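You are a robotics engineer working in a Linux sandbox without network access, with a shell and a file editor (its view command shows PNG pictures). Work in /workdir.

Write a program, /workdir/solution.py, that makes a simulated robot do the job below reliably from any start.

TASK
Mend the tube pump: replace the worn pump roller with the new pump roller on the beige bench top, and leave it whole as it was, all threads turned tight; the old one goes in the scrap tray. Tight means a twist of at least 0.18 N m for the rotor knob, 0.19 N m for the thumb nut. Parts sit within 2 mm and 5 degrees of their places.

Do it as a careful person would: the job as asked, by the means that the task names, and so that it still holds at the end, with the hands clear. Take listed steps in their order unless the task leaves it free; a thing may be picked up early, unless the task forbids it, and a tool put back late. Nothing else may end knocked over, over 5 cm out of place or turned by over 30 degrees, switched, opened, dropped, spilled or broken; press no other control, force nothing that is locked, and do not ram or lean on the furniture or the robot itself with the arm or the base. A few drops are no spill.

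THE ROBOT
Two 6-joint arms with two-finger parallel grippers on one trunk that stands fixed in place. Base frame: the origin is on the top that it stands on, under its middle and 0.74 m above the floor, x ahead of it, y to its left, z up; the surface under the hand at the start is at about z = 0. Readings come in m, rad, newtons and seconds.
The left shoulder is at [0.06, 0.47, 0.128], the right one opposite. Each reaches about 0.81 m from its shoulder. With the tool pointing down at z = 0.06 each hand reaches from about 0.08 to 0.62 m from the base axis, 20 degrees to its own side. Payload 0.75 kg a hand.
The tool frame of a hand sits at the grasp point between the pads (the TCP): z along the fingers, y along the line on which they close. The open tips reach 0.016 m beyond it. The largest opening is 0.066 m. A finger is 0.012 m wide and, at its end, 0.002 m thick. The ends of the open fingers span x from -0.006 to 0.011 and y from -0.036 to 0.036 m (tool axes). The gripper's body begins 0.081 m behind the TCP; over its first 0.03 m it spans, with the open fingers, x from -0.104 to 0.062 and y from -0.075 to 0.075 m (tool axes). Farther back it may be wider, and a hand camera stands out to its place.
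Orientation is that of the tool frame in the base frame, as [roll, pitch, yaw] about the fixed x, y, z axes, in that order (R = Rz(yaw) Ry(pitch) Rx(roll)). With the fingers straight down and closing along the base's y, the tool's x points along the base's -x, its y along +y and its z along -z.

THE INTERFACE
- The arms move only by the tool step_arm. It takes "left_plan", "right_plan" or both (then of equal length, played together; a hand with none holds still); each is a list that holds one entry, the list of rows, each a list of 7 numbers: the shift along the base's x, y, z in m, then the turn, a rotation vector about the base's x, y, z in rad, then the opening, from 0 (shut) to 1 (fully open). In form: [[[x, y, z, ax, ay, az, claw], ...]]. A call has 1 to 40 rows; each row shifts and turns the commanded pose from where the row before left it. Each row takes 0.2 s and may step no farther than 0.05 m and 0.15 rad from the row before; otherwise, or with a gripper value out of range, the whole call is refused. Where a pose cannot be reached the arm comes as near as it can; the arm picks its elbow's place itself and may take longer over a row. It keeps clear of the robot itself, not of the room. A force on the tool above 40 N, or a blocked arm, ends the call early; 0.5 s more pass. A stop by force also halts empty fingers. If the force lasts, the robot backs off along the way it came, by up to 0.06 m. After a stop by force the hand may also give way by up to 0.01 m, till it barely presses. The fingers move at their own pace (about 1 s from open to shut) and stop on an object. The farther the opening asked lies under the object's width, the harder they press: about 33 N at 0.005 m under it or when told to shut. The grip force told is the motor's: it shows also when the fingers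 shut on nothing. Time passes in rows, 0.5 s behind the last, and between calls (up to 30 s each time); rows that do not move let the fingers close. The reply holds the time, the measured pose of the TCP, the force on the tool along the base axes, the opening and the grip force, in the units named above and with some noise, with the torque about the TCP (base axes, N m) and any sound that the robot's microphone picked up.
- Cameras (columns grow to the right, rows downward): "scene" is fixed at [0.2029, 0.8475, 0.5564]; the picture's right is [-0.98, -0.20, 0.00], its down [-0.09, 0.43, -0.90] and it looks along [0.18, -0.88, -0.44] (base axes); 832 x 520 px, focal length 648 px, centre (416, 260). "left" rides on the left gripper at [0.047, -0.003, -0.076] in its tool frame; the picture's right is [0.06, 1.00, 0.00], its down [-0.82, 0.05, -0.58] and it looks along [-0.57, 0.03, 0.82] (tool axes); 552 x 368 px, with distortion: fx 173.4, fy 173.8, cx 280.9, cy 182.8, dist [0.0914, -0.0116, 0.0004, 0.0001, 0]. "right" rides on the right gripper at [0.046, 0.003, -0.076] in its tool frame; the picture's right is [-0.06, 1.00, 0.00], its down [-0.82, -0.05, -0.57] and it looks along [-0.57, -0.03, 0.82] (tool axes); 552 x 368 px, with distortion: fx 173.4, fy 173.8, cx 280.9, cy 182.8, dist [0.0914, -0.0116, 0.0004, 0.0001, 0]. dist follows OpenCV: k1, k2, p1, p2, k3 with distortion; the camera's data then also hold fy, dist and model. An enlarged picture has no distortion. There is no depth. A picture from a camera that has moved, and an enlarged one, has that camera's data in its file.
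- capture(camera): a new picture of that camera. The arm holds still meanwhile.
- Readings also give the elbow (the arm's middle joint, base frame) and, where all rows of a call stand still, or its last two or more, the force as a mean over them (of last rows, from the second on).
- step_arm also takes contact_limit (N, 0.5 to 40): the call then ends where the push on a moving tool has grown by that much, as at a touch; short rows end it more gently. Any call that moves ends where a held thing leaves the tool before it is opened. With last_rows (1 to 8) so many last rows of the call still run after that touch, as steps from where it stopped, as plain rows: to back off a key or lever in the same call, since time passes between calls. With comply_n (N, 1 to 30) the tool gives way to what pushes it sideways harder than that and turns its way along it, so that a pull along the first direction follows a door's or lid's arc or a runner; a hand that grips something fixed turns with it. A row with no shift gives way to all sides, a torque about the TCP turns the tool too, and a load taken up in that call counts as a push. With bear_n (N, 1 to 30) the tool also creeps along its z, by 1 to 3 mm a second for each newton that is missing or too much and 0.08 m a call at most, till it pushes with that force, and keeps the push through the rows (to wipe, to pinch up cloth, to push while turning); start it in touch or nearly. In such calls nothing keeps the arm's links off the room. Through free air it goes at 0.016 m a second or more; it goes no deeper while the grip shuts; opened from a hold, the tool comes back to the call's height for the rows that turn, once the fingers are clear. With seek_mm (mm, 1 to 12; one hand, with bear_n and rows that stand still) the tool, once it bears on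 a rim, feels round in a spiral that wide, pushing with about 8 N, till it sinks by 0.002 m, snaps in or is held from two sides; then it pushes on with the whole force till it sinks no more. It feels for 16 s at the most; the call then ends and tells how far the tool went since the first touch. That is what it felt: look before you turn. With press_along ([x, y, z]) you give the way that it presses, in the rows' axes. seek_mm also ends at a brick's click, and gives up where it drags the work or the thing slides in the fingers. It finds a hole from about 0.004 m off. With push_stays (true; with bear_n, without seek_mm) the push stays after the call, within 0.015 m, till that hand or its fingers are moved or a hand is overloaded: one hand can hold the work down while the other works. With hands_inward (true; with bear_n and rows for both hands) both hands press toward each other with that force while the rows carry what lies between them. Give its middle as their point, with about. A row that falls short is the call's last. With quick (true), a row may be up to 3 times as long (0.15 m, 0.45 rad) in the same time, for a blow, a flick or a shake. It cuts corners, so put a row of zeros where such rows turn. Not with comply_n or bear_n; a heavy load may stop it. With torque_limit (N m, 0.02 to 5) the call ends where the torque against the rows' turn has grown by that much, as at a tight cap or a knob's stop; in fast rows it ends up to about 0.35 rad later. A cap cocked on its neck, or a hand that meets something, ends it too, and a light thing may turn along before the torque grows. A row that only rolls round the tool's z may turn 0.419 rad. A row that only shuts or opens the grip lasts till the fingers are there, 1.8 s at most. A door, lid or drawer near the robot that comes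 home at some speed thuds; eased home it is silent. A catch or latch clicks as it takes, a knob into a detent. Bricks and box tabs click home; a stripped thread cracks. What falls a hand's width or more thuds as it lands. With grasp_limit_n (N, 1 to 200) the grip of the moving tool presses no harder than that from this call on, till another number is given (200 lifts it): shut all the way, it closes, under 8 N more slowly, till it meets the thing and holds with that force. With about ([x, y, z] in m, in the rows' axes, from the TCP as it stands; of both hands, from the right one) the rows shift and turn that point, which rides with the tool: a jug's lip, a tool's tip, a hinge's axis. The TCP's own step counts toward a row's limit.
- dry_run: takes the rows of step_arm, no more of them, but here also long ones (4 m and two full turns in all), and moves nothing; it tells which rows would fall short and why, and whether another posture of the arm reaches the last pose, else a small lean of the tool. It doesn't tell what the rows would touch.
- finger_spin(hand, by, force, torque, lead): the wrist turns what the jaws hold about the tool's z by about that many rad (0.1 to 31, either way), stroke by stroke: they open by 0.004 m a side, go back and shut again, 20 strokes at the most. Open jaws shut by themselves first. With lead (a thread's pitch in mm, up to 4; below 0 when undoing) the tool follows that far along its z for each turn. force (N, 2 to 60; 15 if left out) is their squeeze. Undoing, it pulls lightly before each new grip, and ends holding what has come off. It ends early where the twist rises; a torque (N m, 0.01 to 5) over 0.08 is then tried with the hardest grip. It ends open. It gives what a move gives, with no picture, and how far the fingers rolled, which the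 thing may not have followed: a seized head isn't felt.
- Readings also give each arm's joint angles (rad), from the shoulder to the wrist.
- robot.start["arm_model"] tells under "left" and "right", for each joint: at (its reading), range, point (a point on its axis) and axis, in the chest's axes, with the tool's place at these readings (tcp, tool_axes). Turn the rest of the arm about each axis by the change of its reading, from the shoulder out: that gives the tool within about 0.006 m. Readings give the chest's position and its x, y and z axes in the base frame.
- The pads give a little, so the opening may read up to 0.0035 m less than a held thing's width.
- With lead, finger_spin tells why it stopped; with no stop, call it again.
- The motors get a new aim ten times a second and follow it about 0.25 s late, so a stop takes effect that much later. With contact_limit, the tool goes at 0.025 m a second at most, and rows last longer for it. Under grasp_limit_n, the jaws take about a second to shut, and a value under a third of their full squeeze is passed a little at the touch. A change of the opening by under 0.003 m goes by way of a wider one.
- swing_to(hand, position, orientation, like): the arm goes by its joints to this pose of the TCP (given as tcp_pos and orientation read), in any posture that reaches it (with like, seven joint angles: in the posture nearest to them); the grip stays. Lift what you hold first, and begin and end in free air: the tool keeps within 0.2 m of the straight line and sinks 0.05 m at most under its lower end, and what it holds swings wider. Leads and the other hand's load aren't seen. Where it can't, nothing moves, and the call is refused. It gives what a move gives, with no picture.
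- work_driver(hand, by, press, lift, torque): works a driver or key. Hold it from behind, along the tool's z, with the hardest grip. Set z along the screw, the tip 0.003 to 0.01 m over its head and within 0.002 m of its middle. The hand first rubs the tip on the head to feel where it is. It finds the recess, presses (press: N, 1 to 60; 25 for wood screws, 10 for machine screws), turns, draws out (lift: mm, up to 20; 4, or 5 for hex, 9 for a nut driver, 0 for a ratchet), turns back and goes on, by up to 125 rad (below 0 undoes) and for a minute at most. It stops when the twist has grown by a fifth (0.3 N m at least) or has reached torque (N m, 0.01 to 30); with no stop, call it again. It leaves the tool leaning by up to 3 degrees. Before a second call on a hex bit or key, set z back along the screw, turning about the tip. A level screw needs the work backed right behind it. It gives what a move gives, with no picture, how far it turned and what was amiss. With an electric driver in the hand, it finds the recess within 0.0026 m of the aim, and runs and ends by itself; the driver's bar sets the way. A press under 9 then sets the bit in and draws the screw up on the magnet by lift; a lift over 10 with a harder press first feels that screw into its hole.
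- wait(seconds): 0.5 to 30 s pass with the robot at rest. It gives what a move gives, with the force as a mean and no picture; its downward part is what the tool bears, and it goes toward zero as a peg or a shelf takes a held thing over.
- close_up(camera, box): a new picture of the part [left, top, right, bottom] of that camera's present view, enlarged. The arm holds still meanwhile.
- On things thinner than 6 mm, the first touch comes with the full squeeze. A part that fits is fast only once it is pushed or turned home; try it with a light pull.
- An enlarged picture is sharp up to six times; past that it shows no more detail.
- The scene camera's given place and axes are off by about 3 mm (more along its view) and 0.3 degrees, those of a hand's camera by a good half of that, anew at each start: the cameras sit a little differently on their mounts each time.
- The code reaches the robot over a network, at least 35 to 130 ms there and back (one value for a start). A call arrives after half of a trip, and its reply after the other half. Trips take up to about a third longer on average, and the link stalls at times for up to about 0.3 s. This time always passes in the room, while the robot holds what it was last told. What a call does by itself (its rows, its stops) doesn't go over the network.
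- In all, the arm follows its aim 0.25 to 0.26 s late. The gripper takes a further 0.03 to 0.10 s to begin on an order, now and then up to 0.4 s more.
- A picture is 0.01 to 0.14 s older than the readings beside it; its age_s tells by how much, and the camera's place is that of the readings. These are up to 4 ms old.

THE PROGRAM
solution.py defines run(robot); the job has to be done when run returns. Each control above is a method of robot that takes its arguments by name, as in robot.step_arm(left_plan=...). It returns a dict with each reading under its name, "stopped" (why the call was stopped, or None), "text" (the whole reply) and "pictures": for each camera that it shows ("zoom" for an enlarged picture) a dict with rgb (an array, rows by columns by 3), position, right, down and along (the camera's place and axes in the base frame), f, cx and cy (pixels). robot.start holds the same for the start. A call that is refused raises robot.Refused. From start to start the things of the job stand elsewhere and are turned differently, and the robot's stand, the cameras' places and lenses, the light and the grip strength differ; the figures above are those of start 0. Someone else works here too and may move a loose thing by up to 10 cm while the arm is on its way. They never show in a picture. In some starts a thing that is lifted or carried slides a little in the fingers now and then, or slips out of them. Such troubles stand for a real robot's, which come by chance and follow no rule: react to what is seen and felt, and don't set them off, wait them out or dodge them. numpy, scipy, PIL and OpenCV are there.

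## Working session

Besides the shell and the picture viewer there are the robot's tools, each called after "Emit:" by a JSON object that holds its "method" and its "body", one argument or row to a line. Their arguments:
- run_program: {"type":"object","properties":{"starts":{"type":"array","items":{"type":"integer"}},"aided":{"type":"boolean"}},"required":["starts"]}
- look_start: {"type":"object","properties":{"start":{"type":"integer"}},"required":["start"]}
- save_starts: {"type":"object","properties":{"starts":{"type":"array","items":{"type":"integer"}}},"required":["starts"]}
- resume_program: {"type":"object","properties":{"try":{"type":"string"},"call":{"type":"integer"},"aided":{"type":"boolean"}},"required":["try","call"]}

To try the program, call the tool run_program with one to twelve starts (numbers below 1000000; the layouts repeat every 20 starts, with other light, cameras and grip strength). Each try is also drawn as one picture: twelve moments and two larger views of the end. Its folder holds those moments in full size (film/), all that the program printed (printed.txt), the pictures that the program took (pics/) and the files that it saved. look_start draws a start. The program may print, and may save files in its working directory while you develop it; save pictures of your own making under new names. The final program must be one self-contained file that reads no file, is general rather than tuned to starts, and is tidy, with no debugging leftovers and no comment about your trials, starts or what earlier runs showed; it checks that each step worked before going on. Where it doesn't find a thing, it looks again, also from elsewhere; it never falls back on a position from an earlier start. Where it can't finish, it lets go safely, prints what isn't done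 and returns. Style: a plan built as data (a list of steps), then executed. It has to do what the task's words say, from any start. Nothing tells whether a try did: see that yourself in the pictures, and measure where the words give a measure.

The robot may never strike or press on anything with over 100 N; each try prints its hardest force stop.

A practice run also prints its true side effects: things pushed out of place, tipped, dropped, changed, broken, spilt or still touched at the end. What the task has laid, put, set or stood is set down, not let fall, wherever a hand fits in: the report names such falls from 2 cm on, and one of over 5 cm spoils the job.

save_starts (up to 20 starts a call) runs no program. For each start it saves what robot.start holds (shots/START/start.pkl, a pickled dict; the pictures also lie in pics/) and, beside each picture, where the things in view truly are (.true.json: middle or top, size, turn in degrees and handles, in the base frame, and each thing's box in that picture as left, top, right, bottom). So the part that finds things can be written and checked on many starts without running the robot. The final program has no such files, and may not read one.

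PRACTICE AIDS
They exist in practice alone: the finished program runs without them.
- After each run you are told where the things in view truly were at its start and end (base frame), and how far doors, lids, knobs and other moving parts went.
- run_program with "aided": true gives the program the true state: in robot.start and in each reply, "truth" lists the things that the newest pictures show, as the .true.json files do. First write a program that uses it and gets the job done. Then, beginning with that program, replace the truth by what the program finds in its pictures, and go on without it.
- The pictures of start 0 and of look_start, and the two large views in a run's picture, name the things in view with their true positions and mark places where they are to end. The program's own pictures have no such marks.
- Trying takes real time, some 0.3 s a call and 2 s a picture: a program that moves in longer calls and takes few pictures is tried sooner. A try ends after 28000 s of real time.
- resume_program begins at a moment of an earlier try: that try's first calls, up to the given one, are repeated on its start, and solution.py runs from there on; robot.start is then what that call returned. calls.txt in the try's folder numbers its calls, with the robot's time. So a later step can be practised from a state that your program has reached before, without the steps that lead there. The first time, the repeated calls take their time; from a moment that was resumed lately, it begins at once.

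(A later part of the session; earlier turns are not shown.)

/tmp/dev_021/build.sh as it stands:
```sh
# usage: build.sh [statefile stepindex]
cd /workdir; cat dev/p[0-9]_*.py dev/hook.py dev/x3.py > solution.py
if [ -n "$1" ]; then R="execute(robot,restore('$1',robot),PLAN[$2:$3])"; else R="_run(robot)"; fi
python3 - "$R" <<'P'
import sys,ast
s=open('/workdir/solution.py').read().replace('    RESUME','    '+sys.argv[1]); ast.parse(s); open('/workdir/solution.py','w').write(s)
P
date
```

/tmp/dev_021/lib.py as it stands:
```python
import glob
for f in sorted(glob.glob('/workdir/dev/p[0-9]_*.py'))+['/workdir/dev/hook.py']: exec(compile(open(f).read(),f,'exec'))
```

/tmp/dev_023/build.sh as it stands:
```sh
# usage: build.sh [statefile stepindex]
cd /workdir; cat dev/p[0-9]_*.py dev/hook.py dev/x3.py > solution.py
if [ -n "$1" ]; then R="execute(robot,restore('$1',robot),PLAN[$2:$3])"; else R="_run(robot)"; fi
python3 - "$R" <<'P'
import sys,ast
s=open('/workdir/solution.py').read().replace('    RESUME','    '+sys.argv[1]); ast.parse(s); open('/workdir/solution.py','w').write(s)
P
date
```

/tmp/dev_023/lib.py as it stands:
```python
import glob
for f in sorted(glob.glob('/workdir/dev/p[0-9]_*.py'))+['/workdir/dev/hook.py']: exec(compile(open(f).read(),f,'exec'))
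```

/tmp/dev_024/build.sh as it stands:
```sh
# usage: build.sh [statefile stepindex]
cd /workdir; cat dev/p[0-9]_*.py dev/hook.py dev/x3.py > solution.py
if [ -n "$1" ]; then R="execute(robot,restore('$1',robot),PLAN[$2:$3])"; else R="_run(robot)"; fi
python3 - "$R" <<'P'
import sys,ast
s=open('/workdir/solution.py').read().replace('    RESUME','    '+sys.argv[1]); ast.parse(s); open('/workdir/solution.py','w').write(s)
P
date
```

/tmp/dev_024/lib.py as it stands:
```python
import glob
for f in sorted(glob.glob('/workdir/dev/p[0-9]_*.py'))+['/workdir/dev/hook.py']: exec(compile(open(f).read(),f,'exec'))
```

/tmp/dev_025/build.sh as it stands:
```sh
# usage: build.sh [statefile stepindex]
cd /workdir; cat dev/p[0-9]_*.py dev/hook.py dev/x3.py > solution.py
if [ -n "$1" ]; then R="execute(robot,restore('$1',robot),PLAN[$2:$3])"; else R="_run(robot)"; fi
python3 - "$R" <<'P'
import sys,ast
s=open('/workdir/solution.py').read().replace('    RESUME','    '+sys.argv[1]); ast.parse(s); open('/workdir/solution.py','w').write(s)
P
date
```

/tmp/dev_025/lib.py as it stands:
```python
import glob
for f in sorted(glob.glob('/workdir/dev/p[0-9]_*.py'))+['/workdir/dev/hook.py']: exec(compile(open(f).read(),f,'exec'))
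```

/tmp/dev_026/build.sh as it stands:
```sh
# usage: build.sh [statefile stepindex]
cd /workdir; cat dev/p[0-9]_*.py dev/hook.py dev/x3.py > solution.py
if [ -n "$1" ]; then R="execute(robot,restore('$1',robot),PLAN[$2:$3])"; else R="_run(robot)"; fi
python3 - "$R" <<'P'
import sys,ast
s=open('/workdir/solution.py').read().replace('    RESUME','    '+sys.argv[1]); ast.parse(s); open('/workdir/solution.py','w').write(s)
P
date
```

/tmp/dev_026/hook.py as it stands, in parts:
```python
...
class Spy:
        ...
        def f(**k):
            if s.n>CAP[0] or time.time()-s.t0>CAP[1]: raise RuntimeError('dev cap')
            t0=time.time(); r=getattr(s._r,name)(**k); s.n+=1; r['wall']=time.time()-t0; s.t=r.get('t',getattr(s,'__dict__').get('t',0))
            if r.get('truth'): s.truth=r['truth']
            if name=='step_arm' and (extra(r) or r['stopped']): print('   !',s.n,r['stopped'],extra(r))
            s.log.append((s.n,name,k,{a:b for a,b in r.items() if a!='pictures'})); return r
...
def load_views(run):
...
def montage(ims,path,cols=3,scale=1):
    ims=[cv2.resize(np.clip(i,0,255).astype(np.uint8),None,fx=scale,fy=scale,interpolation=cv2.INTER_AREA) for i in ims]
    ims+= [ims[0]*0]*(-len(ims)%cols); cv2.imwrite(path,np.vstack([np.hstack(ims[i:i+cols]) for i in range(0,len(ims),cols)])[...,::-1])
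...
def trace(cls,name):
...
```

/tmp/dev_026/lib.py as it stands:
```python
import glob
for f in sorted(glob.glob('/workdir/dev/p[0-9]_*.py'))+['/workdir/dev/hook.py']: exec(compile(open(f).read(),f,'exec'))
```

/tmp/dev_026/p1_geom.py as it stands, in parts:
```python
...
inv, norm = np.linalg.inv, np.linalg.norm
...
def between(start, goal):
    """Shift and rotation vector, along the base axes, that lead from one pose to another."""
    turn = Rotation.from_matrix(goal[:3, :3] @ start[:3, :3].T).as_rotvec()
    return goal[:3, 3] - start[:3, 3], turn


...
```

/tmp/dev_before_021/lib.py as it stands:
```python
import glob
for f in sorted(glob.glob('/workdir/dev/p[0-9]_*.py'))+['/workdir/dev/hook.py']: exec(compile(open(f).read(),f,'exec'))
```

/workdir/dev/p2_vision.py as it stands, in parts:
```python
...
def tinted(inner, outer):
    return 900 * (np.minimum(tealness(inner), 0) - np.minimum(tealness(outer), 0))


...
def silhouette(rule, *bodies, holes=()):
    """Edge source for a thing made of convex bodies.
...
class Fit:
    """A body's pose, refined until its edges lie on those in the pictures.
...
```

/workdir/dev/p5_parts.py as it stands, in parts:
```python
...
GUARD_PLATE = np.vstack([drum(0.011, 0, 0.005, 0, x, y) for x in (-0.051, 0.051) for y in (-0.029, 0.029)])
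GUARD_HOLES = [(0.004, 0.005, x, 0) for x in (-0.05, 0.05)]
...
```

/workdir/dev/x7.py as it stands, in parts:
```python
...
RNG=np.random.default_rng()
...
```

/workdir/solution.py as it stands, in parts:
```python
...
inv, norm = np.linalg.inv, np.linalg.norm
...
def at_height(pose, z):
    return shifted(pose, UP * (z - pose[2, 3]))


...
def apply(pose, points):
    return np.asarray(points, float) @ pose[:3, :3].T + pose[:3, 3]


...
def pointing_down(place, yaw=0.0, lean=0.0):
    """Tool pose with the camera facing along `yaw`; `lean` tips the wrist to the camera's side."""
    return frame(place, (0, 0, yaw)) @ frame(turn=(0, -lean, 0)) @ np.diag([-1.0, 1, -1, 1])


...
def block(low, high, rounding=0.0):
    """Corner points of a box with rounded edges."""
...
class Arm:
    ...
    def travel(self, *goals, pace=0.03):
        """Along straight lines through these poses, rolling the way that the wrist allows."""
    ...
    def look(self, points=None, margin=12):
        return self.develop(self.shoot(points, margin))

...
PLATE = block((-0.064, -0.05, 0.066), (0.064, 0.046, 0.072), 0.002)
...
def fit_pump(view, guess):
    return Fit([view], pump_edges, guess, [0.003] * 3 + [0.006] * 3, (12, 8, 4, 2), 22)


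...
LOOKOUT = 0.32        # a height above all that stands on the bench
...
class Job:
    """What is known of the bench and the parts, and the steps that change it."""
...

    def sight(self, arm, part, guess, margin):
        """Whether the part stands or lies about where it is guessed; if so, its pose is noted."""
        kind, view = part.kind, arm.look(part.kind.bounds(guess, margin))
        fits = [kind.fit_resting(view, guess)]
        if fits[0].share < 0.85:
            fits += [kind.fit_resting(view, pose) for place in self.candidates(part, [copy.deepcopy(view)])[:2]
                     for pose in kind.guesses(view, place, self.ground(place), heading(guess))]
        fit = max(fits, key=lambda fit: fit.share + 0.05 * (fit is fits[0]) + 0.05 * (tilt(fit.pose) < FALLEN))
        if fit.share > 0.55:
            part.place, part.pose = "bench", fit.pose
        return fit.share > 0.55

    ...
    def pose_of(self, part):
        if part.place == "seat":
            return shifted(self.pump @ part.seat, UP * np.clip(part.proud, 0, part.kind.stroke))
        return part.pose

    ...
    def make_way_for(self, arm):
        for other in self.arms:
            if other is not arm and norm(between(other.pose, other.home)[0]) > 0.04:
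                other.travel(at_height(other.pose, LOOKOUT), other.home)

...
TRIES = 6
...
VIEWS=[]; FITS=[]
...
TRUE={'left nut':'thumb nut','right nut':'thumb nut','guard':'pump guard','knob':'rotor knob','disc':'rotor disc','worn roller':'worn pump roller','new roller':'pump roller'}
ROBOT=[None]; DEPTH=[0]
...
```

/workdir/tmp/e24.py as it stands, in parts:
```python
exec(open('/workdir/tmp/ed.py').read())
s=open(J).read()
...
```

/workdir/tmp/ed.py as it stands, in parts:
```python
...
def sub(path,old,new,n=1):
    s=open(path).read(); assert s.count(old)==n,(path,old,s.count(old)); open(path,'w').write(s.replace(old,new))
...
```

View /workdir/tmp/a.png

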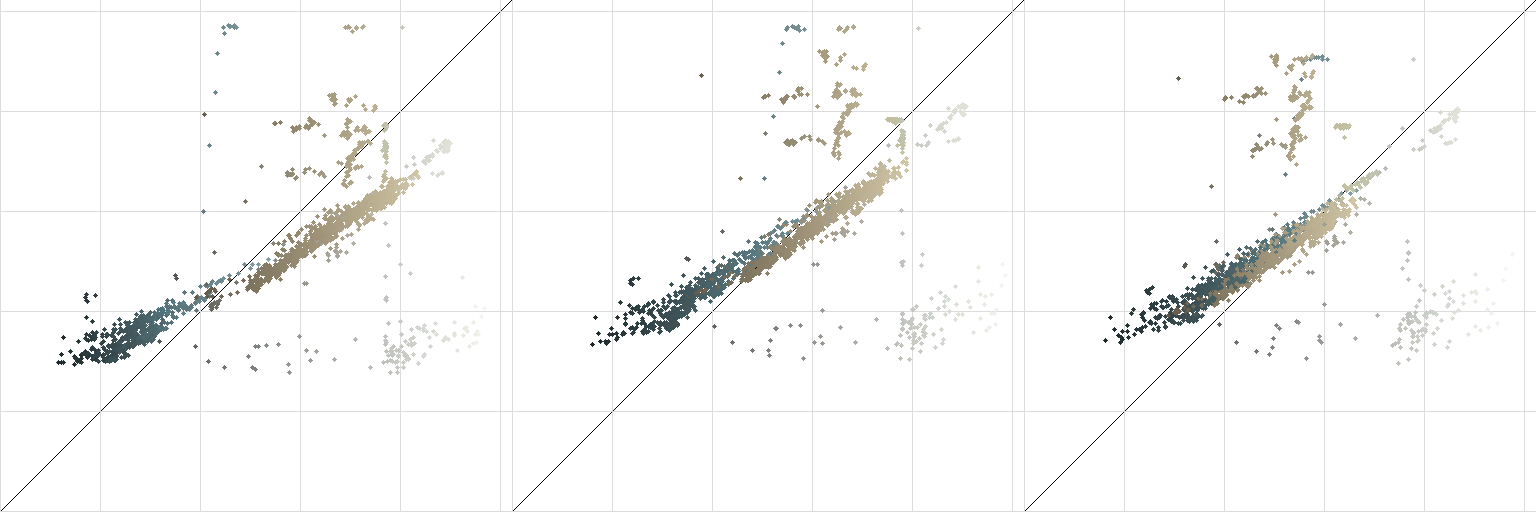

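```bash
cd /workdir && cat > tmp/b3.py <<'E'
exec(open('/workdir/dev/lib.py').read())
import re
HAZE=np.array([49.,58,58])
def mk(w,lo,hi,gain=1):
    def hazy(inner, outer):
        haze = inner - 0.56 * outer
        glow = np.clip(haze @ HAZE / (HAZE @ HAZE), lo, hi)[...,None]
        return gain*(norm(inner - outer, axis=-1) - w * norm(haze - glow * HAZE, axis=-1))
    return hazy
h=mk(1.5,.6,1.3)
rules=[tinted,mk(1,.6,1.3),h,mk(2,.6,1.3),mk(1.5,.6,1.3,1.5),lambda a,b:np.maximum(tinted(a,b),h(a,b))]
res={}
for run in sorted(glob.glob('runs/026_start*')):
    V=load_views(run); T=open(run+'/trace.txt').read().split('\n')
    for k,l in enumerate(T):
        m=re.match(r'\s+v(\d+) (fit_held|fit_resting|is_home) ',l)
        if not m: continue
        i=int(m[1]); 
        if (run,i) in res: continue
        name=next((mm_[1] for l2 in T[k:] for mm_ in [re.search(r'\] \w+\((?:left |right )?(left nut|right nut|worn roller|new roller|disc|guard|knob)\)',l2)] if mm_),None)
        if name!='guard': continue
        fits=[f for f in V[i].fits if f[0]==m[2]]
        p=fits[-1][2] if m[2]!='fit_resting' else fits[0][2]
        F=[Fit([V[i]],silhouette(r,GUARD_PLATE,holes=GUARD_HOLES),p,[0.003, 0.003, 0.002, 0.03, 0.03, 0.03],(12,6,3,2)) for r in rules]
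        res[run,i]=('high' if p[2,3]>.09 else 'low',m[2],[f.share for f in F],[norm(between(F[0].pose,f.pose)[0][:2])*1000 for f in F])
from collections import defaultdict
G=defaultdict(list)
for k,(n,w,s,d) in res.items(): G[n,w].append((s,d))
for k,v in G.items():
    s=np.array([a for a,b in v]); d=np.array([b for a,b in v]); print(k,len(v),'mean',s.mean(0).round(2),'min',s.min(0).round(2),'dxy mean',d.mean(0).round(2),'max',d.max(0).round(2))
E
python3 tmp/b3.py
```

```text
('high', 'fit_held') 36 mean [0.54 0.78 0.76 0.76 0.8  0.81] min [0.35 0.62 0.61 0.54 0.67 0.66] dxy mean [0.   0.38 0.43 0.39 0.43 0.35] max [0.   2.32 2.37 2.51 2.35 2.25]
('low', 'fit_held') 25 mean [0.84 0.85 0.83 0.82 0.86 0.88] min [0.78 0.72 0.72 0.72 0.75 0.8 ] dxy mean [0.   0.2  0.21 0.2  0.2  0.12] max [0.   0.64 0.51 0.42 0.73 0.47]
('low', 'fit_resting') 45 mean [0.38 0.4  0.38 0.36 0.4  0.4 ] min [0.02 0.02 0.02 0.02 0.02 0.02] dxy mean [0.   1.36 1.53 1.5  1.48 0.55] max [0.   5.96 5.97 6.04 6.05 4.41]
('high', 'is_home') 12 mean [0.5  0.71 0.71 0.7  0.74 0.71] min [0.39 0.55 0.64 0.59 0.65 0.62] dxy mean [0.   0.82 0.4  0.53 0.39 0.35] max [0.   2.3  1.27 1.97 1.22 0.98]
```

```bash
cd /workdir && sed -i "s/    res\[run,i\]=('high'/    if m[2]=='fit_resting' and F[0].share<.6: continue\n        res[run,i]=('high'/" tmp/b3.py && python3 tmp/b3.py && python3 - <<'E'
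exec(open('/workdir/tmp/ed.py').read())
sub(J,'''    def sight(self, arm, part, guess, margin):''','''    def views_of(self, place):
        """Enlarged views of a place from several sides, their cameras set right by the pump."""
        views = []
        for aside in ((0.02, 0.12), (-0.06, 0.05), (-0.06, -0.05), (0.02, -0.12)):
            spot = place[:2] + aside
            arm = min(self.arms, key=lambda arm: norm(spot - arm.shoulder[:2]))
            self.make_way_for(arm)
            arm.claw = 1.0
            arm.travel(at_height(arm.pose, LOOKOUT), pointing_down((*spot, LOOKOUT)))
            fit = fit_pump(arm.look(apply(self.pump, PLATE), 25), self.pump)
            views.append(arm.look(place + block((-0.11, -0.11, -0.04), (0.11, 0.11, 0.04))))
            if fit.count > 70:
                views[-1].camera = self.pump @ inv(fit.pose) @ views[-1].camera
        return views

    def sight(self, arm, part, guess, margin):''')
E
cat >> dev/x7.py <<'E'
_vo=Job.views_of
def _vo2(s,place):
    n=len(VIEWS); vs=_vo(s,place)
    for k,v in enumerate(vs): VIEWS[n+2*k+1]['camera']=v.camera; VIEWS[n+2*k+1]['search']=(place,s.pump.copy(),[(p.name,p.place,s.pose_of(p)) for p in s.parts.values()])
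    return vs
Job.views_of=_vo2
E
cat > dev/x8.py <<'E'
RANGE=(0.01,.1); MOST=9; TRIES=2
def FIRST(s): return RNG.choice(['guard','guard','knob','knob','disc','disc','disc','worn roller']).item()
_find=Job.find
def _find2(s,part,views):
    _find(s,part,views)
    if part.place!='bench':
        tr=[t for t in ROBOT[0].truth or [] if t['name']==TRUE[part.name]]; s.views_of(apply(s.pump,(0,0,.11))); print('SEARCHED',part.name,'views',len(VIEWS))
        tr+=[t for t in ROBOT[0].truth or [] if t['name']==TRUE[part.name]]
        for t in tr[-1:]:
            if t['centre'][2]<.06: s.views_of(np.r_[t['centre'][:2],.02]); print('SEARCHED',part.name,'views',len(VIEWS))
Job.find=_find2
E
sh dev/build.sh; cat dev/x7.py dev/x8.py >> solution.py; python3 -c "import ast;ast.parse(open('solution.py').read())"
```

```text
('high', 'fit_held') 36 mean [0.54 0.78 0.76 0.76 0.8  0.81] min [0.35 0.62 0.61 0.54 0.67 0.66] dxy mean [0.   0.38 0.43 0.39 0.43 0.35] max [0.   2.32 2.37 2.51 2.35 2.25]
('low', 'fit_held') 25 mean [0.84 0.85 0.83 0.82 0.86 0.88] min [0.78 0.72 0.72 0.72 0.75 0.8 ] dxy mean [0.   0.2  0.21 0.2  0.2  0.12] max [0.   0.64 0.51 0.42 0.73 0.47]
('high', 'is_home') 12 mean [0.5  0.71 0.71 0.7  0.74 0.71] min [0.39 0.55 0.64 0.59 0.65 0.62] dxy mean [0.   0.82 0.4  0.53 0.39 0.35] max [0.   2.3  1.27 1.97 1.22 0.98]
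('low', 'fit_resting') 15 mean [0.96 0.88 0.84 0.8  0.9  0.96] min [0.92 0.74 0.7  0.62 0.8  0.92] dxy mean [0.   0.02 0.06 0.21 0.03 0.  ] max [0.   0.07 0.22 0.83 0.07 0.01]
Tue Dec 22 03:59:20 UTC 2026
```

Emit:
{"method": "run_program", "body": {
  "starts": [220,221,222,223,225,226,229,232,234,236,238,239],
  "aided": true
}}

```text
start 220: the program ran to its end; ended at 626 s after 418 calls; force stops 0; side effects: none; picture: runs/028_start220/film.png
truly, at the start (base frame, m): pump roller middle [0.416, -0.091, 0.011], turned 25.0 degrees; pump roller middle [0.329, 0.034, 0.087], turned -90.0 degrees; rotor disc middle [0.32, 0.05, 0.105], turned -90.0 degrees; pump guard middle [0.32, 0.05, 0.124], turned -90.0 degrees; rotor knob middle [0.32, 0.05, 0.122], turned -90.0 degrees; thumb nut middle [0.32, 0.1, 0.134], turned -90.0 degrees; thumb nut middle [0.32, 0.0, 0.134], turned -90.0 degrees; worn pump roller middle [0.301, 0.05, 0.087], turned -90.0 degrees; pump scrap top [0.279, -0.145, 0.004], turned -84.0 degrees; pump drive middle [0.32, 0.05, 0.06], turned -90.0 degrees; scrap tray middle [0.279, -0.145, 0.014], turned -84.0 degrees; leaflet middle [0.529, 0.193, 0.133], turned -99.0 degrees; pinion middle [0.28, -0.41, 0.011], turned -88.0 degrees
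truly, at the end (base frame, m): pump roller middle [0.416, -0.091, 0.011], turned 25.0 degrees; pump roller middle [0.331, 0.036, 0.087], turned -89.0 degrees; pump roller middle [0.33, 0.068, 0.087], turned -90.0 degrees; rotor disc middle [0.409, 0.066, 0.019], turned -94.0 degrees; pump guard middle [0.175, 0.231, 0.017], turned -157.0 degrees; rotor knob middle [0.387, 0.314, 0.011], turned -45.0 degrees; thumb nut middle [0.181, 0.072, 0.022], turned -156.0 degrees; thumb nut middle [0.325, 0.197, 0.022], turned -132.0 degrees; worn pump roller middle [0.303, 0.051, 0.087], turned -88.0 degrees; pump scrap top [0.279, -0.145, 0.004], turned -84.0 degrees; pinion middle [0.28, -0.41, 0.011], turned -88.0 degrees; scrap tray middle [0.279, -0.145, 0.014], turned -84.0 degrees; clamp finger middle [0.4, -0.45, 0.018], turned -96.0 degrees; pump drive middle [0.321, 0.052, 0.06], turned -88.0 degrees
calls | 418 | t | 626 | Trouble: staged drop of the knob | Trouble: staged drop of the disc | Trouble: the disc is not between the fingers | Not done: take off disc; scrap worn roller; put on new rolle

start 221: the program ran to its end; ended at 781 s after 496 calls; force stops 0; side effects: none; picture: runs/028_start221/film.png
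truly, at the start (base frame, m): pump roller middle [0.237, 0.035, 0.011], turned -130.0 degrees; pump roller middle [0.379, -0.016, 0.087], turned -90.0 degrees; pump roller middle [0.379, 0.016, 0.087], turned -90.0 degrees; rotor disc middle [0.37, 0.0, 0.105], turned -90.0 degrees; pump guard middle [0.37, 0.0, 0.124], turned -90.0 degrees; rotor knob middle [0.37, 0.0, 0.122], turned -90.0 degrees; thumb nut middle [0.37, 0.05, 0.134], turned -90.0 degrees; thumb nut middle [0.37, -0.05, 0.134], turned -90.0 degrees; worn pump roller middle [0.351, 0.0, 0.087], turned -90.0 degrees; pump scrap top [0.314, -0.197, 0.004], turned -128.0 degrees; pump drive middle [0.37, 0.0, 0.06], turned -90.0 degrees; scrap tray middle [0.314, -0.197, 0.014], turned -128.0 degrees; leaflet middle [0.568, 0.123, 0.133], turned -95.0 degrees; pinion middle [0.33, -0.46, 0.011], turned -88.0 degrees
truly, at the end (base frame, m): pump roller middle [0.237, 0.035, 0.011], turned -130.0 degrees; pump roller middle [0.379, -0.016, 0.087], turned -90.0 degrees; pump roller middle [0.38, 0.016, 0.087], turned -90.0 degrees; rotor disc middle [0.427, -0.262, 0.007], turned -148.0 degrees; pump guard middle [0.182, 0.184, 0.017], turned -47.0 degrees; rotor knob middle [0.149, -0.095, 0.01], turned -114.0 degrees; thumb nut middle [0.328, 0.144, 0.022], turned -130.0 degrees; thumb nut middle [0.236, -0.096, 0.022], turned -123.0 degrees; worn pump roller middle [0.334, 0.014, 0.081], turned -48.0 degrees; pump scrap top [0.314, -0.197, 0.004], turned -128.0 degrees; pinion middle [0.33, -0.46, 0.011], turned -88.0 degrees; scrap tray middle [0.314, -0.197, 0.014], turned -128.0 degrees
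calls | 496 | t | 781 | Trouble: staged drop of the disc | Trouble: staged drop of the worn roller | Trouble: the worn roller is not between the fingers | Not done: scrap worn roller; put on new roller; put on disc;

start 222: the program ran to its end; ended at 573 s after 386 calls; force stops 0; side effects: none; picture: runs/028_start222/film.png
truly, at the start (base frame, m): pump roller middle [0.235, 0.22, 0.011], turned 25.0 degrees; pump roller middle [0.279, -0.016, 0.087], turned -90.0 degrees; rotor disc middle [0.27, 0.0, 0.105], turned -90.0 degrees; pump guard middle [0.27, 0.0, 0.124], turned -90.0 degrees; rotor knob middle [0.27, 0.0, 0.122], turned -90.0 degrees; thumb nut middle [0.27, 0.05, 0.134], turned -90.0 degrees; thumb nut middle [0.27, -0.05, 0.134], turned -90.0 degrees; worn pump roller middle [0.251, 0.0, 0.087], turned -90.0 degrees; pump scrap top [0.383, -0.194, 0.004], turned -59.0 degrees; pump drive middle [0.27, 0.0, 0.06], turned -90.0 degrees; leaflet middle [0.492, 0.118, 0.133], turned -86.0 degrees; scrap tray middle [0.383, -0.194, 0.014], turned -59.0 degrees
truly, at the end (base frame, m): pump roller middle [0.235, 0.22, 0.011], turned 25.0 degrees; pump roller middle [0.281, -0.016, 0.087], turned -90.0 degrees; pump roller middle [0.281, 0.016, 0.087], turned -90.0 degrees; rotor disc middle [0.294, -0.287, 0.007], turned -46.0 degrees; pump guard middle [0.109, -0.211, 0.017], turned -9.0 degrees; rotor knob middle [0.14, -0.098, 0.01], turned -120.0 degrees; thumb nut middle [0.266, 0.144, 0.022], turned -133.0 degrees; thumb nut middle [0.246, -0.146, 0.022], turned -144.0 degrees; worn pump roller middle [0.274, -0.033, 0.097], turned -82.0 degrees; pump scrap top [0.383, -0.194, 0.004], turned -59.0 degrees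; pinion middle [0.23, -0.46, 0.011], turned -88.0 degrees; clamp finger middle [0.35, -0.5, 0.018], turned -96.0 degrees; scrap tray middle [0.383, -0.194, 0.014], turned -59.0 degrees
calls | 386 | t | 573 | Trouble: staged drop of the worn roller | Trouble: the worn roller was not found within reach | Not done: scrap worn roller; put on new roller; put on disc;

start 223: the program ran to its end; ended at 690 s after 439 calls; force stops 0; side effects: none; picture: runs/028_start223/film.png
truly, at the start (base frame, m): pump roller middle [0.116, 0.02, 0.011], turned 171.0 degrees; pump roller middle [0.329, 0.034, 0.087], turned -90.0 degrees; rotor disc middle [0.32, 0.05, 0.105], turned -90.0 degrees; pump guard middle [0.32, 0.05, 0.124], turned -90.0 degrees; rotor knob middle [0.32, 0.05, 0.122], turned -90.0 degrees; thumb nut middle [0.32, 0.1, 0.134], turned -90.0 degrees; thumb nut middle [0.32, 0.0, 0.134], turned -90.0 degrees; worn pump roller middle [0.302, 0.05, 0.087], turned -90.0 degrees; pump scrap top [0.47, -0.157, 0.004], turned -75.0 degrees; pump drive middle [0.32, 0.05, 0.06], turned -90.0 degrees; scrap tray middle [0.47, -0.157, 0.014], turned -75.0 degrees; leaflet middle [0.527, 0.187, 0.133], turned -83.0 degrees; pinion middle [0.28, -0.41, 0.011], turned -88.0 degrees
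truly, at the end (base frame, m): pump roller middle [0.116, 0.02, 0.011], turned 171.0 degrees; pump roller middle [0.329, 0.034, 0.087], turned -90.0 degrees; pump roller middle [0.329, 0.066, 0.087], turned -90.0 degrees; rotor disc middle [0.223, 0.054, 0.007], turned -83.0 degrees; pump guard middle [0.292, 0.261, 0.017], turned -125.0 degrees; rotor knob middle [0.196, 0.166, 0.01], turned -136.0 degrees; thumb nut middle [0.18, 0.081, 0.022], turned -151.0 degrees; thumb nut middle [0.243, -0.092, 0.022], turned -138.0 degrees; worn pump roller middle [0.345, 0.003, 0.083], turned -92.0 degrees; pump scrap top [0.47, -0.157, 0.004], turned -75.0 degrees; pinion middle [0.28, -0.41, 0.011], turned -88.0 degrees; clamp finger middle [0.4, -0.45, 0.018], turned -96.0 degrees; pump drive middle [0.32, 0.05, 0.06], turned -90.0 degrees
calls | 439 | t | 690 | Trouble: staged drop of the disc | Trouble: staged drop of the worn roller | Trouble: the worn roller was not found within reach | Not done: scrap worn roller; put on new roller; put on disc;

start 225: the program ran to its end; ended at 534 s after 335 calls; force stops 0; side effects: none; picture: runs/028_start225/film.png
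truly, at the start (base frame, m): pump roller middle [0.285, 0.039, 0.011], turned 176.0 degrees; pump roller middle [0.209, 0.097, 0.087], turned -135.0 degrees; rotor disc middle [0.191, 0.092, 0.105], turned -135.0 degrees; pump guard middle [0.191, 0.092, 0.124], turned -135.0 degrees; rotor knob middle [0.191, 0.092, 0.122], turned -135.0 degrees; thumb nut middle [0.226, 0.127, 0.134], turned -135.0 degrees; thumb nut middle [0.156, 0.057, 0.134], turned -135.0 degrees; worn pump roller middle [0.178, 0.105, 0.087], turned -135.0 degrees; pump drive middle [0.191, 0.092, 0.06], turned -135.0 degrees; leaflet middle [0.43, -0.011, 0.133], turned -133.0 degrees; leaflet middle [0.577, -0.294, 0.133], turned 45.0 degrees; clamp finger middle [0.581, -0.595, 0.018], turned 45.0 degrees
truly, at the end (base frame, m): pump roller middle [0.285, 0.039, 0.011], turned 176.0 degrees; pump roller middle [0.207, 0.097, 0.087], turned -137.0 degrees; rotor disc middle [0.189, 0.093, 0.105], turned -137.0 degrees; pump guard middle [0.226, 0.311, 0.017], turned -125.0 degrees; rotor knob middle [-0.225, 0.116, 0.014], turned 64.0 degrees; thumb nut middle [0.086, 0.192, 0.022], turned 160.0 degrees; thumb nut middle [0.295, 0.191, 0.022], turned 147.0 degrees; worn pump roller middle [0.176, 0.106, 0.087], turned -137.0 degrees; pump scrap top [0.026, -0.132, 0.004], turned -143.0 degrees; pump drive middle [0.189, 0.093, 0.06], turned -137.0 degrees; scrap tray middle [0.026, -0.132, 0.014], turned -143.0 degrees; clamp finger middle [-0.106, -0.318, 0.018], turned -141.0 degrees
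calls | 335 | t | 534 | Trouble: staged drop of the knob | Trouble: the knob was not found within reach | Not done: take off knob; take off disc; scrap worn roller; p

start 226: the program ran to its end; ended at 413 s after 263 calls; force stops 0; side effects: none; picture: runs/028_start226/film.png
truly, at the start (base frame, m): pump roller middle [0.336, 0.129, 0.011], turned -48.0 degrees; pump roller middle [0.379, 0.016, 0.087], turned -90.0 degrees; rotor disc middle [0.37, 0.0, 0.105], turned -90.0 degrees; pump guard middle [0.37, 0.0, 0.124], turned -90.0 degrees; rotor knob middle [0.37, 0.0, 0.122], turned -90.0 degrees; thumb nut middle [0.37, 0.05, 0.134], turned -90.0 degrees; thumb nut middle [0.37, -0.05, 0.134], turned -90.0 degrees; worn pump roller middle [0.351, 0.0, 0.087], turned -90.0 degrees; pump scrap top [0.328, -0.194, 0.004], turned -95.0 degrees; scrap tray middle [0.328, -0.194, 0.014], turned -95.0 degrees; pump drive middle [0.37, 0.0, 0.06], turned -90.0 degrees; leaflet middle [0.6, 0.02, 0.133], turned -85.0 degrees; pinion middle [0.33, -0.46, 0.011], turned -88.0 degrees
truly, at the end (base frame, m): pump roller middle [0.336, 0.129, 0.011], turned -48.0 degrees; pump roller middle [0.38, 0.014, 0.087], turned -91.0 degrees; rotor disc middle [0.37, -0.002, 0.105], turned -91.0 degrees; pump guard middle [0.371, 0.057, 0.105], turned -105.0 degrees; rotor knob middle [0.37, -0.002, 0.122], turned -91.0 degrees; thumb nut middle [0.231, 0.089, 0.022], turned -150.0 degrees; thumb nut middle [0.228, -0.091, 0.022], turned -112.0 degrees; worn pump roller middle [0.352, -0.001, 0.087], turned -91.0 degrees; pump scrap top [0.328, -0.194, 0.004], turned -95.0 degrees; pinion middle [0.33, -0.46, 0.011], turned -88.0 degrees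; scrap tray middle [0.328, -0.194, 0.014], turned -95.0 degrees; clamp finger middle [0.45, -0.5, 0.018], turned -96.0 degrees
calls | 263 | t | 413 | Trouble: staged drop of the guard | Trouble: the guard was not found within reach | Not done: take off guard; take off knob; take off disc; scra

start 229: the program ran to its end; ended at 407 s after 265 calls; force stops 0; side effects: none; picture: runs/028_start229/film.png
truly, at the start (base frame, m): pump roller middle [0.213, 0.203, 0.011], turned -107.0 degrees; pump roller middle [0.329, 0.034, 0.087], turned -90.0 degrees; rotor disc middle [0.32, 0.05, 0.105], turned -90.0 degrees; pump guard middle [0.32, 0.05, 0.124], turned -90.0 degrees; rotor knob middle [0.32, 0.05, 0.122], turned -90.0 degrees; thumb nut middle [0.32, 0.1, 0.134], turned -90.0 degrees; thumb nut middle [0.32, 0.0, 0.134], turned -90.0 degrees; worn pump roller middle [0.302, 0.05, 0.087], turned -90.0 degrees; pump scrap top [0.462, -0.148, 0.004], turned -100.0 degrees; pump drive middle [0.32, 0.05, 0.06], turned -90.0 degrees; leaflet middle [0.549, 0.153, 0.133], turned -93.0 degrees; scrap tray middle [0.462, -0.148, 0.014], turned -100.0 degrees; pinion middle [0.28, -0.41, 0.011], turned -88.0 degrees
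truly, at the end (base frame, m): pump roller middle [0.213, 0.203, 0.011], turned -107.0 degrees; pump roller middle [0.33, 0.034, 0.087], turned -90.0 degrees; rotor disc middle [0.321, 0.05, 0.105], turned -90.0 degrees; pump guard middle [0.32, 0.109, 0.105], turned -88.0 degrees; rotor knob middle [0.321, 0.05, 0.122], turned -90.0 degrees; thumb nut middle [0.182, 0.074, 0.022], turned -139.0 degrees; thumb nut middle [0.25, -0.091, 0.022], turned -129.0 degrees; worn pump roller middle [0.302, 0.05, 0.087], turned -90.0 degrees; pump scrap top [0.462, -0.148, 0.004], turned -100.0 degrees; pinion middle [0.28, -0.41, 0.011], turned -88.0 degrees; clamp finger middle [0.4, -0.45, 0.018], turned -96.0 degrees; pump drive middle [0.321, 0.05, 0.06], turned -90.0 degrees
calls | 265 | t | 407 | Trouble: staged drop of the guard | Trouble: the guard was not found within reach | Not done: take off guard; take off knob; take off disc; scra

start 232: the program ran to its end; ended at 530 s after 372 calls; force stops 0; side effects: none; picture: runs/028_start232/film.png
truly, at the start (base frame, m): pump roller middle [0.156, 0.159, 0.011], turned -167.0 degrees; pump roller middle [0.279, 0.066, 0.087], turned -90.0 degrees; rotor disc middle [0.27, 0.05, 0.105], turned -90.0 degrees; pump guard middle [0.27, 0.05, 0.124], turned -90.0 degrees; rotor knob middle [0.27, 0.05, 0.122], turned -90.0 degrees; thumb nut middle [0.27, 0.1, 0.134], turned -90.0 degrees; thumb nut middle [0.27, 0.0, 0.134], turned -90.0 degrees; worn pump roller middle [0.252, 0.05, 0.087], turned -90.0 degrees; pump scrap top [0.19, -0.139, 0.004], turned -53.0 degrees; pump drive middle [0.27, 0.05, 0.06], turned -90.0 degrees; leaflet middle [0.495, 0.19, 0.133], turned -85.0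 degrees; scrap tray middle [0.19, -0.139, 0.014], turned -53.0 degrees; pinion middle [0.23, -0.41, 0.011], turned -88.0 degrees
truly, at the end (base frame, m): pump roller middle [0.156, 0.159, 0.011], turned -167.0 degrees; pump roller middle [0.279, 0.034, 0.087], turned -90.0 degrees; pump roller middle [0.279, 0.066, 0.087], turned -90.0 degrees; rotor disc middle [0.304, 0.109, 0.079], turned -62.0 degrees; pump guard middle [0.265, 0.335, 0.017], turned -125.0 degrees; rotor knob middle [0.18, 0.232, 0.01], turned -56.0 degrees; thumb nut middle [0.276, 0.191, 0.022], turned -146.0 degrees; thumb nut middle [0.138, 0.079, 0.022], turned -118.0 degrees; worn pump roller middle [0.251, 0.05, 0.087], turned -90.0 degrees; pump scrap top [0.19, -0.139, 0.004], turned -53.0 degrees; pinion middle [0.23, -0.41, 0.011], turned -88.0 degrees; clamp finger middle [0.35, -0.45, 0.018], turned -96.0 degrees; scrap tray middle [0.19, -0.139, 0.014], turned -53.0 degrees; pump drive middle [0.27, 0.05, 0.06], turned -90.0 degrees; leaflet middle [0.495, 0.19, 0.133], turned -85.0 degrees
calls | 372 | t | 530 | Trouble: staged drop of the disc | Trouble: the disc was not found within reach | Not done: take off disc; scrap worn roller; put on new rolle

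start 234: the program ran to its end; ended at 830 s after 510 calls; force stops 1, the hardest at 44 N; side effects: pump worn roller was dropped, not set down; picture: runs/028_start234/film.png
truly, at the start (base frame, m): pump roller middle [0.317, 0.16, 0.011], turned 169.0 degrees; pump roller middle [0.329, 0.066, 0.087], turned -90.0 degrees; rotor disc middle [0.32, 0.05, 0.105], turned -90.0 degrees; pump guard middle [0.32, 0.05, 0.124], turned -90.0 degrees; rotor knob middle [0.32, 0.05, 0.122], turned -90.0 degrees; thumb nut middle [0.32, 0.1, 0.134], turned -90.0 degrees; thumb nut middle [0.32, 0.0, 0.134], turned -90.0 degrees; worn pump roller middle [0.302, 0.05, 0.087], turned -90.0 degrees; pump scrap top [0.327, -0.215, 0.004], turned -94.0 degrees; pump drive middle [0.32, 0.05, 0.06], turned -90.0 degrees; leaflet middle [0.514, 0.181, 0.133], turned -94.0 degrees; scrap tray middle [0.327, -0.215, 0.014], turned -94.0 degrees; pinion middle [0.28, -0.41, 0.011], turned -88.0 degrees
truly, at the end (base frame, m): pump roller middle [0.317, 0.16, 0.011], turned 169.0 degrees; pump roller middle [0.329, 0.034, 0.087], turned -90.0 degrees; pump roller middle [0.329, 0.066, 0.087], turned -90.0 degrees; rotor disc middle [0.247, 0.283, 0.007], turned -60.0 degrees; pump guard middle [0.092, 0.211, 0.017], turned -176.0 degrees; rotor knob middle [0.392, 0.145, 0.011], turned 133.0 degrees; thumb nut middle [0.181, 0.069, 0.022], turned -156.0 degrees; thumb nut middle [0.238, 0.189, 0.022], turned -157.0 degrees; worn pump roller middle [0.297, -0.033, 0.009], turned -62.0 degrees; pump scrap top [0.327, -0.215, 0.004], turned -94.0 degrees; pinion middle [0.28, -0.41, 0.011], turned -88.0 degrees; scrap tray middle [0.327, -0.215,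 0.014], turned -94.0 degrees; clamp finger middle [0.4, -0.45, 0.018], turned -96.0 degrees; pump drive middle [0.32, 0.05, 0.06], turned -90.0 degrees
calls | 510 | t | 830 | Trouble: staged drop of the knob | Trouble: staged drop of the disc | Trouble: staged drop of the worn roller | Trouble: the right arm stopped: stopped in row 2 (right hand | Not done: scrap worn roller; put on new roller; put on disc;

start 236: the program ran to its end; ended at 434 s after 278 calls; force stops 0; side effects: none; picture: runs/028_start236/film.png
truly, at the start (base frame, m): pump roller middle [0.427, 0.114, 0.011], turned 60.0 degrees; pump roller middle [0.379, 0.016, 0.087], turned -90.0 degrees; rotor disc middle [0.37, 0.0, 0.105], turned -90.0 degrees; pump guard middle [0.37, 0.0, 0.124], turned -90.0 degrees; rotor knob middle [0.37, 0.0, 0.122], turned -90.0 degrees; thumb nut middle [0.37, 0.05, 0.134], turned -90.0 degrees; thumb nut middle [0.37, -0.05, 0.134], turned -90.0 degrees; worn pump roller middle [0.351, 0.0, 0.087], turned -90.0 degrees; pump scrap top [0.38, -0.155, 0.004], turned -108.0 degrees; pump drive middle [0.37, 0.0, 0.06], turned -90.0 degrees; scrap tray middle [0.38, -0.155, 0.014], turned -108.0 degrees; leaflet middle [0.591, 0.082, 0.133], turned -91.0 degrees
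truly, at the end (base frame, m): pump roller middle [0.427, 0.114, 0.011], turned 60.0 degrees; pump roller middle [0.379, 0.016, 0.087], turned -90.0 degrees; rotor disc middle [0.37, 0.0, 0.105], turned -90.0 degrees; pump guard middle [0.475, -0.047, 0.041], turned -91.0 degrees; rotor knob middle [0.37, 0.0, 0.122], turned -90.0 degrees; thumb nut middle [0.318, 0.149, 0.022], turned -108.0 degrees; thumb nut middle [0.233, -0.093, 0.022], turned -119.0 degrees; worn pump roller middle [0.352, 0.0, 0.087], turned -90.0 degrees; pump scrap top [0.38, -0.155, 0.004], turned -108.0 degrees; pinion middle [0.33, -0.46, 0.011], turned -88.0 degrees; scrap tray middle [0.38, -0.155, 0.014], turned -108.0 degrees
calls | 278 | t | 434 | Trouble: staged drop of the guard | Trouble: the guard was not found within reach | Not done: take off guard; take off knob; take off disc; scra

start 238: the program ran to its end; ended at 560 s after 357 calls; force stops 0; side effects: none; picture: runs/028_start238/film.png
truly, at the start (base frame, m): pump roller middle [0.272, 0.177, 0.011], turned 57.0 degrees; pump roller middle [0.379, 0.066, 0.087], turned -90.0 degrees; rotor disc middle [0.37, 0.05, 0.105], turned -90.0 degrees; pump guard middle [0.37, 0.05, 0.124], turned -90.0 degrees; rotor knob middle [0.37, 0.05, 0.122], turned -90.0 degrees; thumb nut middle [0.37, 0.1, 0.134], turned -90.0 degrees; thumb nut middle [0.37, 0.0, 0.134], turned -90.0 degrees; worn pump roller middle [0.352, 0.05, 0.087], turned -90.0 degrees; pump scrap top [0.404, -0.157, 0.004], turned -109.0 degrees; pump drive middle [0.37, 0.05, 0.06], turned -90.0 degrees; scrap tray middle [0.404, -0.157, 0.014], turned -109.0 degrees; leaflet middle [0.586, 0.063, 0.133], turned -93.0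 degrees; pinion middle [0.33, -0.41, 0.011], turned -88.0 degrees
truly, at the end (base frame, m): pump roller middle [0.261, 0.187, 0.011], turned 19.0 degrees; pump roller middle [0.379, 0.066, 0.087], turned -90.0 degrees; rotor disc middle [0.37, 0.05, 0.105], turned -90.0 degrees; pump guard middle [0.19, 0.087, 0.017], turned -170.0 degrees; rotor knob middle [0.27, 0.166, 0.01], turned -122.0 degrees; thumb nut middle [0.369, 0.193, 0.022], turned -139.0 degrees; thumb nut middle [0.28, -0.113, 0.022], turned -137.0 degrees; worn pump roller middle [0.351, 0.05, 0.087], turned -90.0 degrees; pump scrap top [0.404, -0.157, 0.004], turned -109.0 degrees; pinion middle [0.33, -0.41, 0.011], turned -88.0 degrees; clamp finger middle [0.45, -0.45, 0.018], turned -96.0 degrees; scrap tray middle [0.404, -0.157, 0.014], turned -109.0 degrees
calls | 357 | t | 560 | Trouble: staged drop of the knob | Trouble: the knob was not found within reach | Not done: take off knob; take off disc; scrap worn roller; p

start 239: the program ran to its end; ended at 765 s after 484 calls; force stops 1, the hardest at 53 N; side effects: none; picture: runs/028_start239/film.png
truly, at the start (base frame, m): pump roller middle [0.23, 0.186, 0.011], turned 51.0 degrees; pump roller middle [0.279, 0.016, 0.087], turned -90.0 degrees; rotor disc middle [0.27, 0.0, 0.105], turned -90.0 degrees; pump guard middle [0.27, 0.0, 0.124], turned -90.0 degrees; rotor knob middle [0.27, 0.0, 0.122], turned -90.0 degrees; thumb nut middle [0.27, 0.05, 0.134], turned -90.0 degrees; thumb nut middle [0.27, -0.05, 0.134], turned -90.0 degrees; worn pump roller middle [0.251, 0.0, 0.087], turned -90.0 degrees; pump scrap top [0.231, -0.175, 0.004], turned -84.0 degrees; leaflet middle [0.474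, 0.104, 0.133], turned -90.0 degrees; pump drive middle [0.27, 0.0, 0.06], turned -90.0 degrees; scrap tray middle [0.231, -0.175, 0.014], turned -84.0 degrees
truly, at the end (base frame, m): pump roller middle [0.17, 0.241, 0.009], turned 17.0 degrees; pump roller middle [0.279, -0.016, 0.087], turned -90.0 degrees; pump roller middle [0.279, 0.016, 0.087], turned -90.0 degrees; rotor disc middle [0.257, 0.282, 0.007], turned -178.0 degrees; pump guard middle [0.108, 0.193, 0.017], turned 177.0 degrees; rotor knob middle [0.14, 0.09, 0.01], turned -125.0 degrees; thumb nut middle [0.301, 0.142, 0.022], turned -140.0 degrees; thumb nut middle [0.352, -0.17, 0.022], turned 178.0 degrees; worn pump roller middle [0.234, -0.173, 0.015], turned 19.0 degrees; pump scrap top [0.231, -0.175, 0.004], turned -84.0 degrees; pinion middle [0.23, -0.46, 0.011], turned -88.0 degrees; scrap tray middle [0.231, -0.175, 0.014], turned -84.0 degrees; clamp finger middle [0.35, -0.5, 0.018], turned -96.0 degrees
calls | 484 | t | 765 | Trouble: staged drop of the worn roller | Trouble: staged drop of the new roller | Trouble: the left arm stopped: stopped in row 1 (left hand): | Not done: put on new roller; put on disc; put on knob; tight
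```

```bash
cd /workdir; grep -H "^DROP\|^LANDED\|^Trouble\|^SEARCH" runs/028_start*/trace.txt | grep -v staged | sed 's/runs.028_start//; s/.trace.txt//' | cut -c1-170; cat > tmp/b1.py <<'E'
import sys,re
exec(open('/workdir/dev/lib.py').read())
ims=[]
for run in sorted(glob.glob(sys.argv[1])):
    T=open(run+'/trace.txt').read(); L=re.findall(r'SEARCHED (.*?) views (\d+)',T)
    if not L: continue
    V=load_views(run); n=int(L[-1][1])
    for k in (7,1):
        im=np.ascontiguousarray(np.clip(V[n-k].rgb,0,255).astype(np.uint8)); cv2.putText(im,run[-3:]+' '+L[-1][0],(5,25),0,.8,(255,255,0),2); ims.append(im)
montage(ims,'tmp/a.png',4,.65)
E
python3 tmp/b1.py 'runs/028_start*'
```

```text
220:DROP knob leaving at [-103.3, 30.4, 168.6]
220:LANDED knob [([-259.1, 68.7, 11.0], 45, 43)] views 66
220:DROP disc leaving at [15.1, -19.5, 161.9]
220:LANDED disc [([-2.5, 11.8, 111.0], 54, -4)] views 86
220:SEARCHED disc views 102
220:Trouble: the disc is not between the fingers
221:DROP disc leaving at [-29.4, 1.5, 155.2]
221:LANDED disc [([0.7, 4.0, 105.0], 0, 0)] views 73
221:SEARCHED disc views 89
221:DROP worn roller leaving at [28.7, -18.6, 156.9]
221:LANDED worn roller [([-13.3, -31.4, 81.0], 90, 41)] views 109
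221:SEARCHED worn roller views 127
221:Trouble: the worn roller is not between the fingers
222:DROP worn roller leaving at [60.5, 26.0, 175.8]
222:LANDED worn roller [([34.5, 0.6, 97.0], 0, 6)] views 78
222:SEARCHED worn roller views 95
222:Trouble: the worn roller was not found within reach
223:DROP disc leaving at [-26.3, -50.7, 169.6]
223:LANDED disc [([-8.5, -102.4, 7.0], 0, 7)] views 73
223:DROP worn roller leaving at [73.0, 43.4, 162.9]
223:LANDED worn roller [([43.4, 19.0, 83.0], 0, -3)] views 93
223:SEARCHED worn roller views 110
223:Trouble: the worn roller was not found within reach
225:DROP knob leaving at [-20.7, 7.3, 169.2]
225:LANDED knob [([282.2, -301.6, 14.0], 90, 200)] views 66
225:SEARCHED knob views 82
225:SEARCHED knob views 90
225:Trouble: the knob was not found within reach
226:DROP guard leaving at [-68.3, 0.3, 174.9]
226:LANDED guard [([-58.5, -2.9, 105.0], 49, -12)] views 57
226:SEARCHED guard views 69
226:Trouble: the guard was not found within reach
229:DROP guard leaving at [-64.4, 5.1, 176.7]
229:LANDED guard [([-64.3, -1.9, 105.0], 49, 4)] views 57
229:SEARCHED guard views 68
229:Trouble: the guard was not found within reach
232:DROP disc leaving at [-67.8, 39.9, 163.6]
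232:LANDED disc [([-63.1, 29.3, 79.0], 0, 31)] views 71
232:SEARCHED disc views 87
232:Trouble: the disc was not found within reach
234:DROP knob leaving at [-70.1, 9.2, 160.8]
234:LANDED knob [([-92.3, 68.1, 11.0], 48, 222)] views 66
234:DROP disc leaving at [-25.2, -6.3, 155.7]
234:LANDED disc [([1.8, -5.0, 105.0], 0, -1)] views 86
234:SEARCHED disc views 101
234:DROP worn roller leaving at [97.8, -10.8, 163.1]
234:LANDED worn roller [([84.4, -29.4, 9.0], 90, 27)] views 122
234:Trouble: the right arm stopped: stopped in row 2 (right hand): the force on the tool passed its limit at 44 N (the readings are from after the stop); the commanded po
236:DROP guard leaving at [16.2, -10.6, 170.2]
236:LANDED guard [([46.0, 100.5, 41.0], 47, -2)] views 57
236:SEARCHED guard views 70
236:SEARCHED guard views 78
236:Trouble: the guard was not found within reach
238:DROP knob leaving at [-59.1, -19.3, 157.9]
238:LANDED knob [([-116.2, -102.0, 10.0], 180, -32)] views 68
238:SEARCHED knob views 83
238:SEARCHED knob views 91
238:Trouble: the knob was not found within reach
239:DROP worn roller leaving at [37.2, -20.6, 167.3]
239:LANDED worn roller [([85.9, 19.3, 11.0], 0, 210)] views 78
239:DROP new roller coming at [-42.4, -18.8, 174.0]
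239:LANDED new roller [([-240.6, -95.9, 9.0], 90, 106), ([18.0, 9.3, 87.0], 0, -1), ([-14.0, 9.7, 87.0], 0, -1)] views 107
239:Trouble: the left arm stopped: stopped in row 1 (left hand): the force on the tool passed its limit at 53 N (the readings are from after the stop); the commanded pose
```

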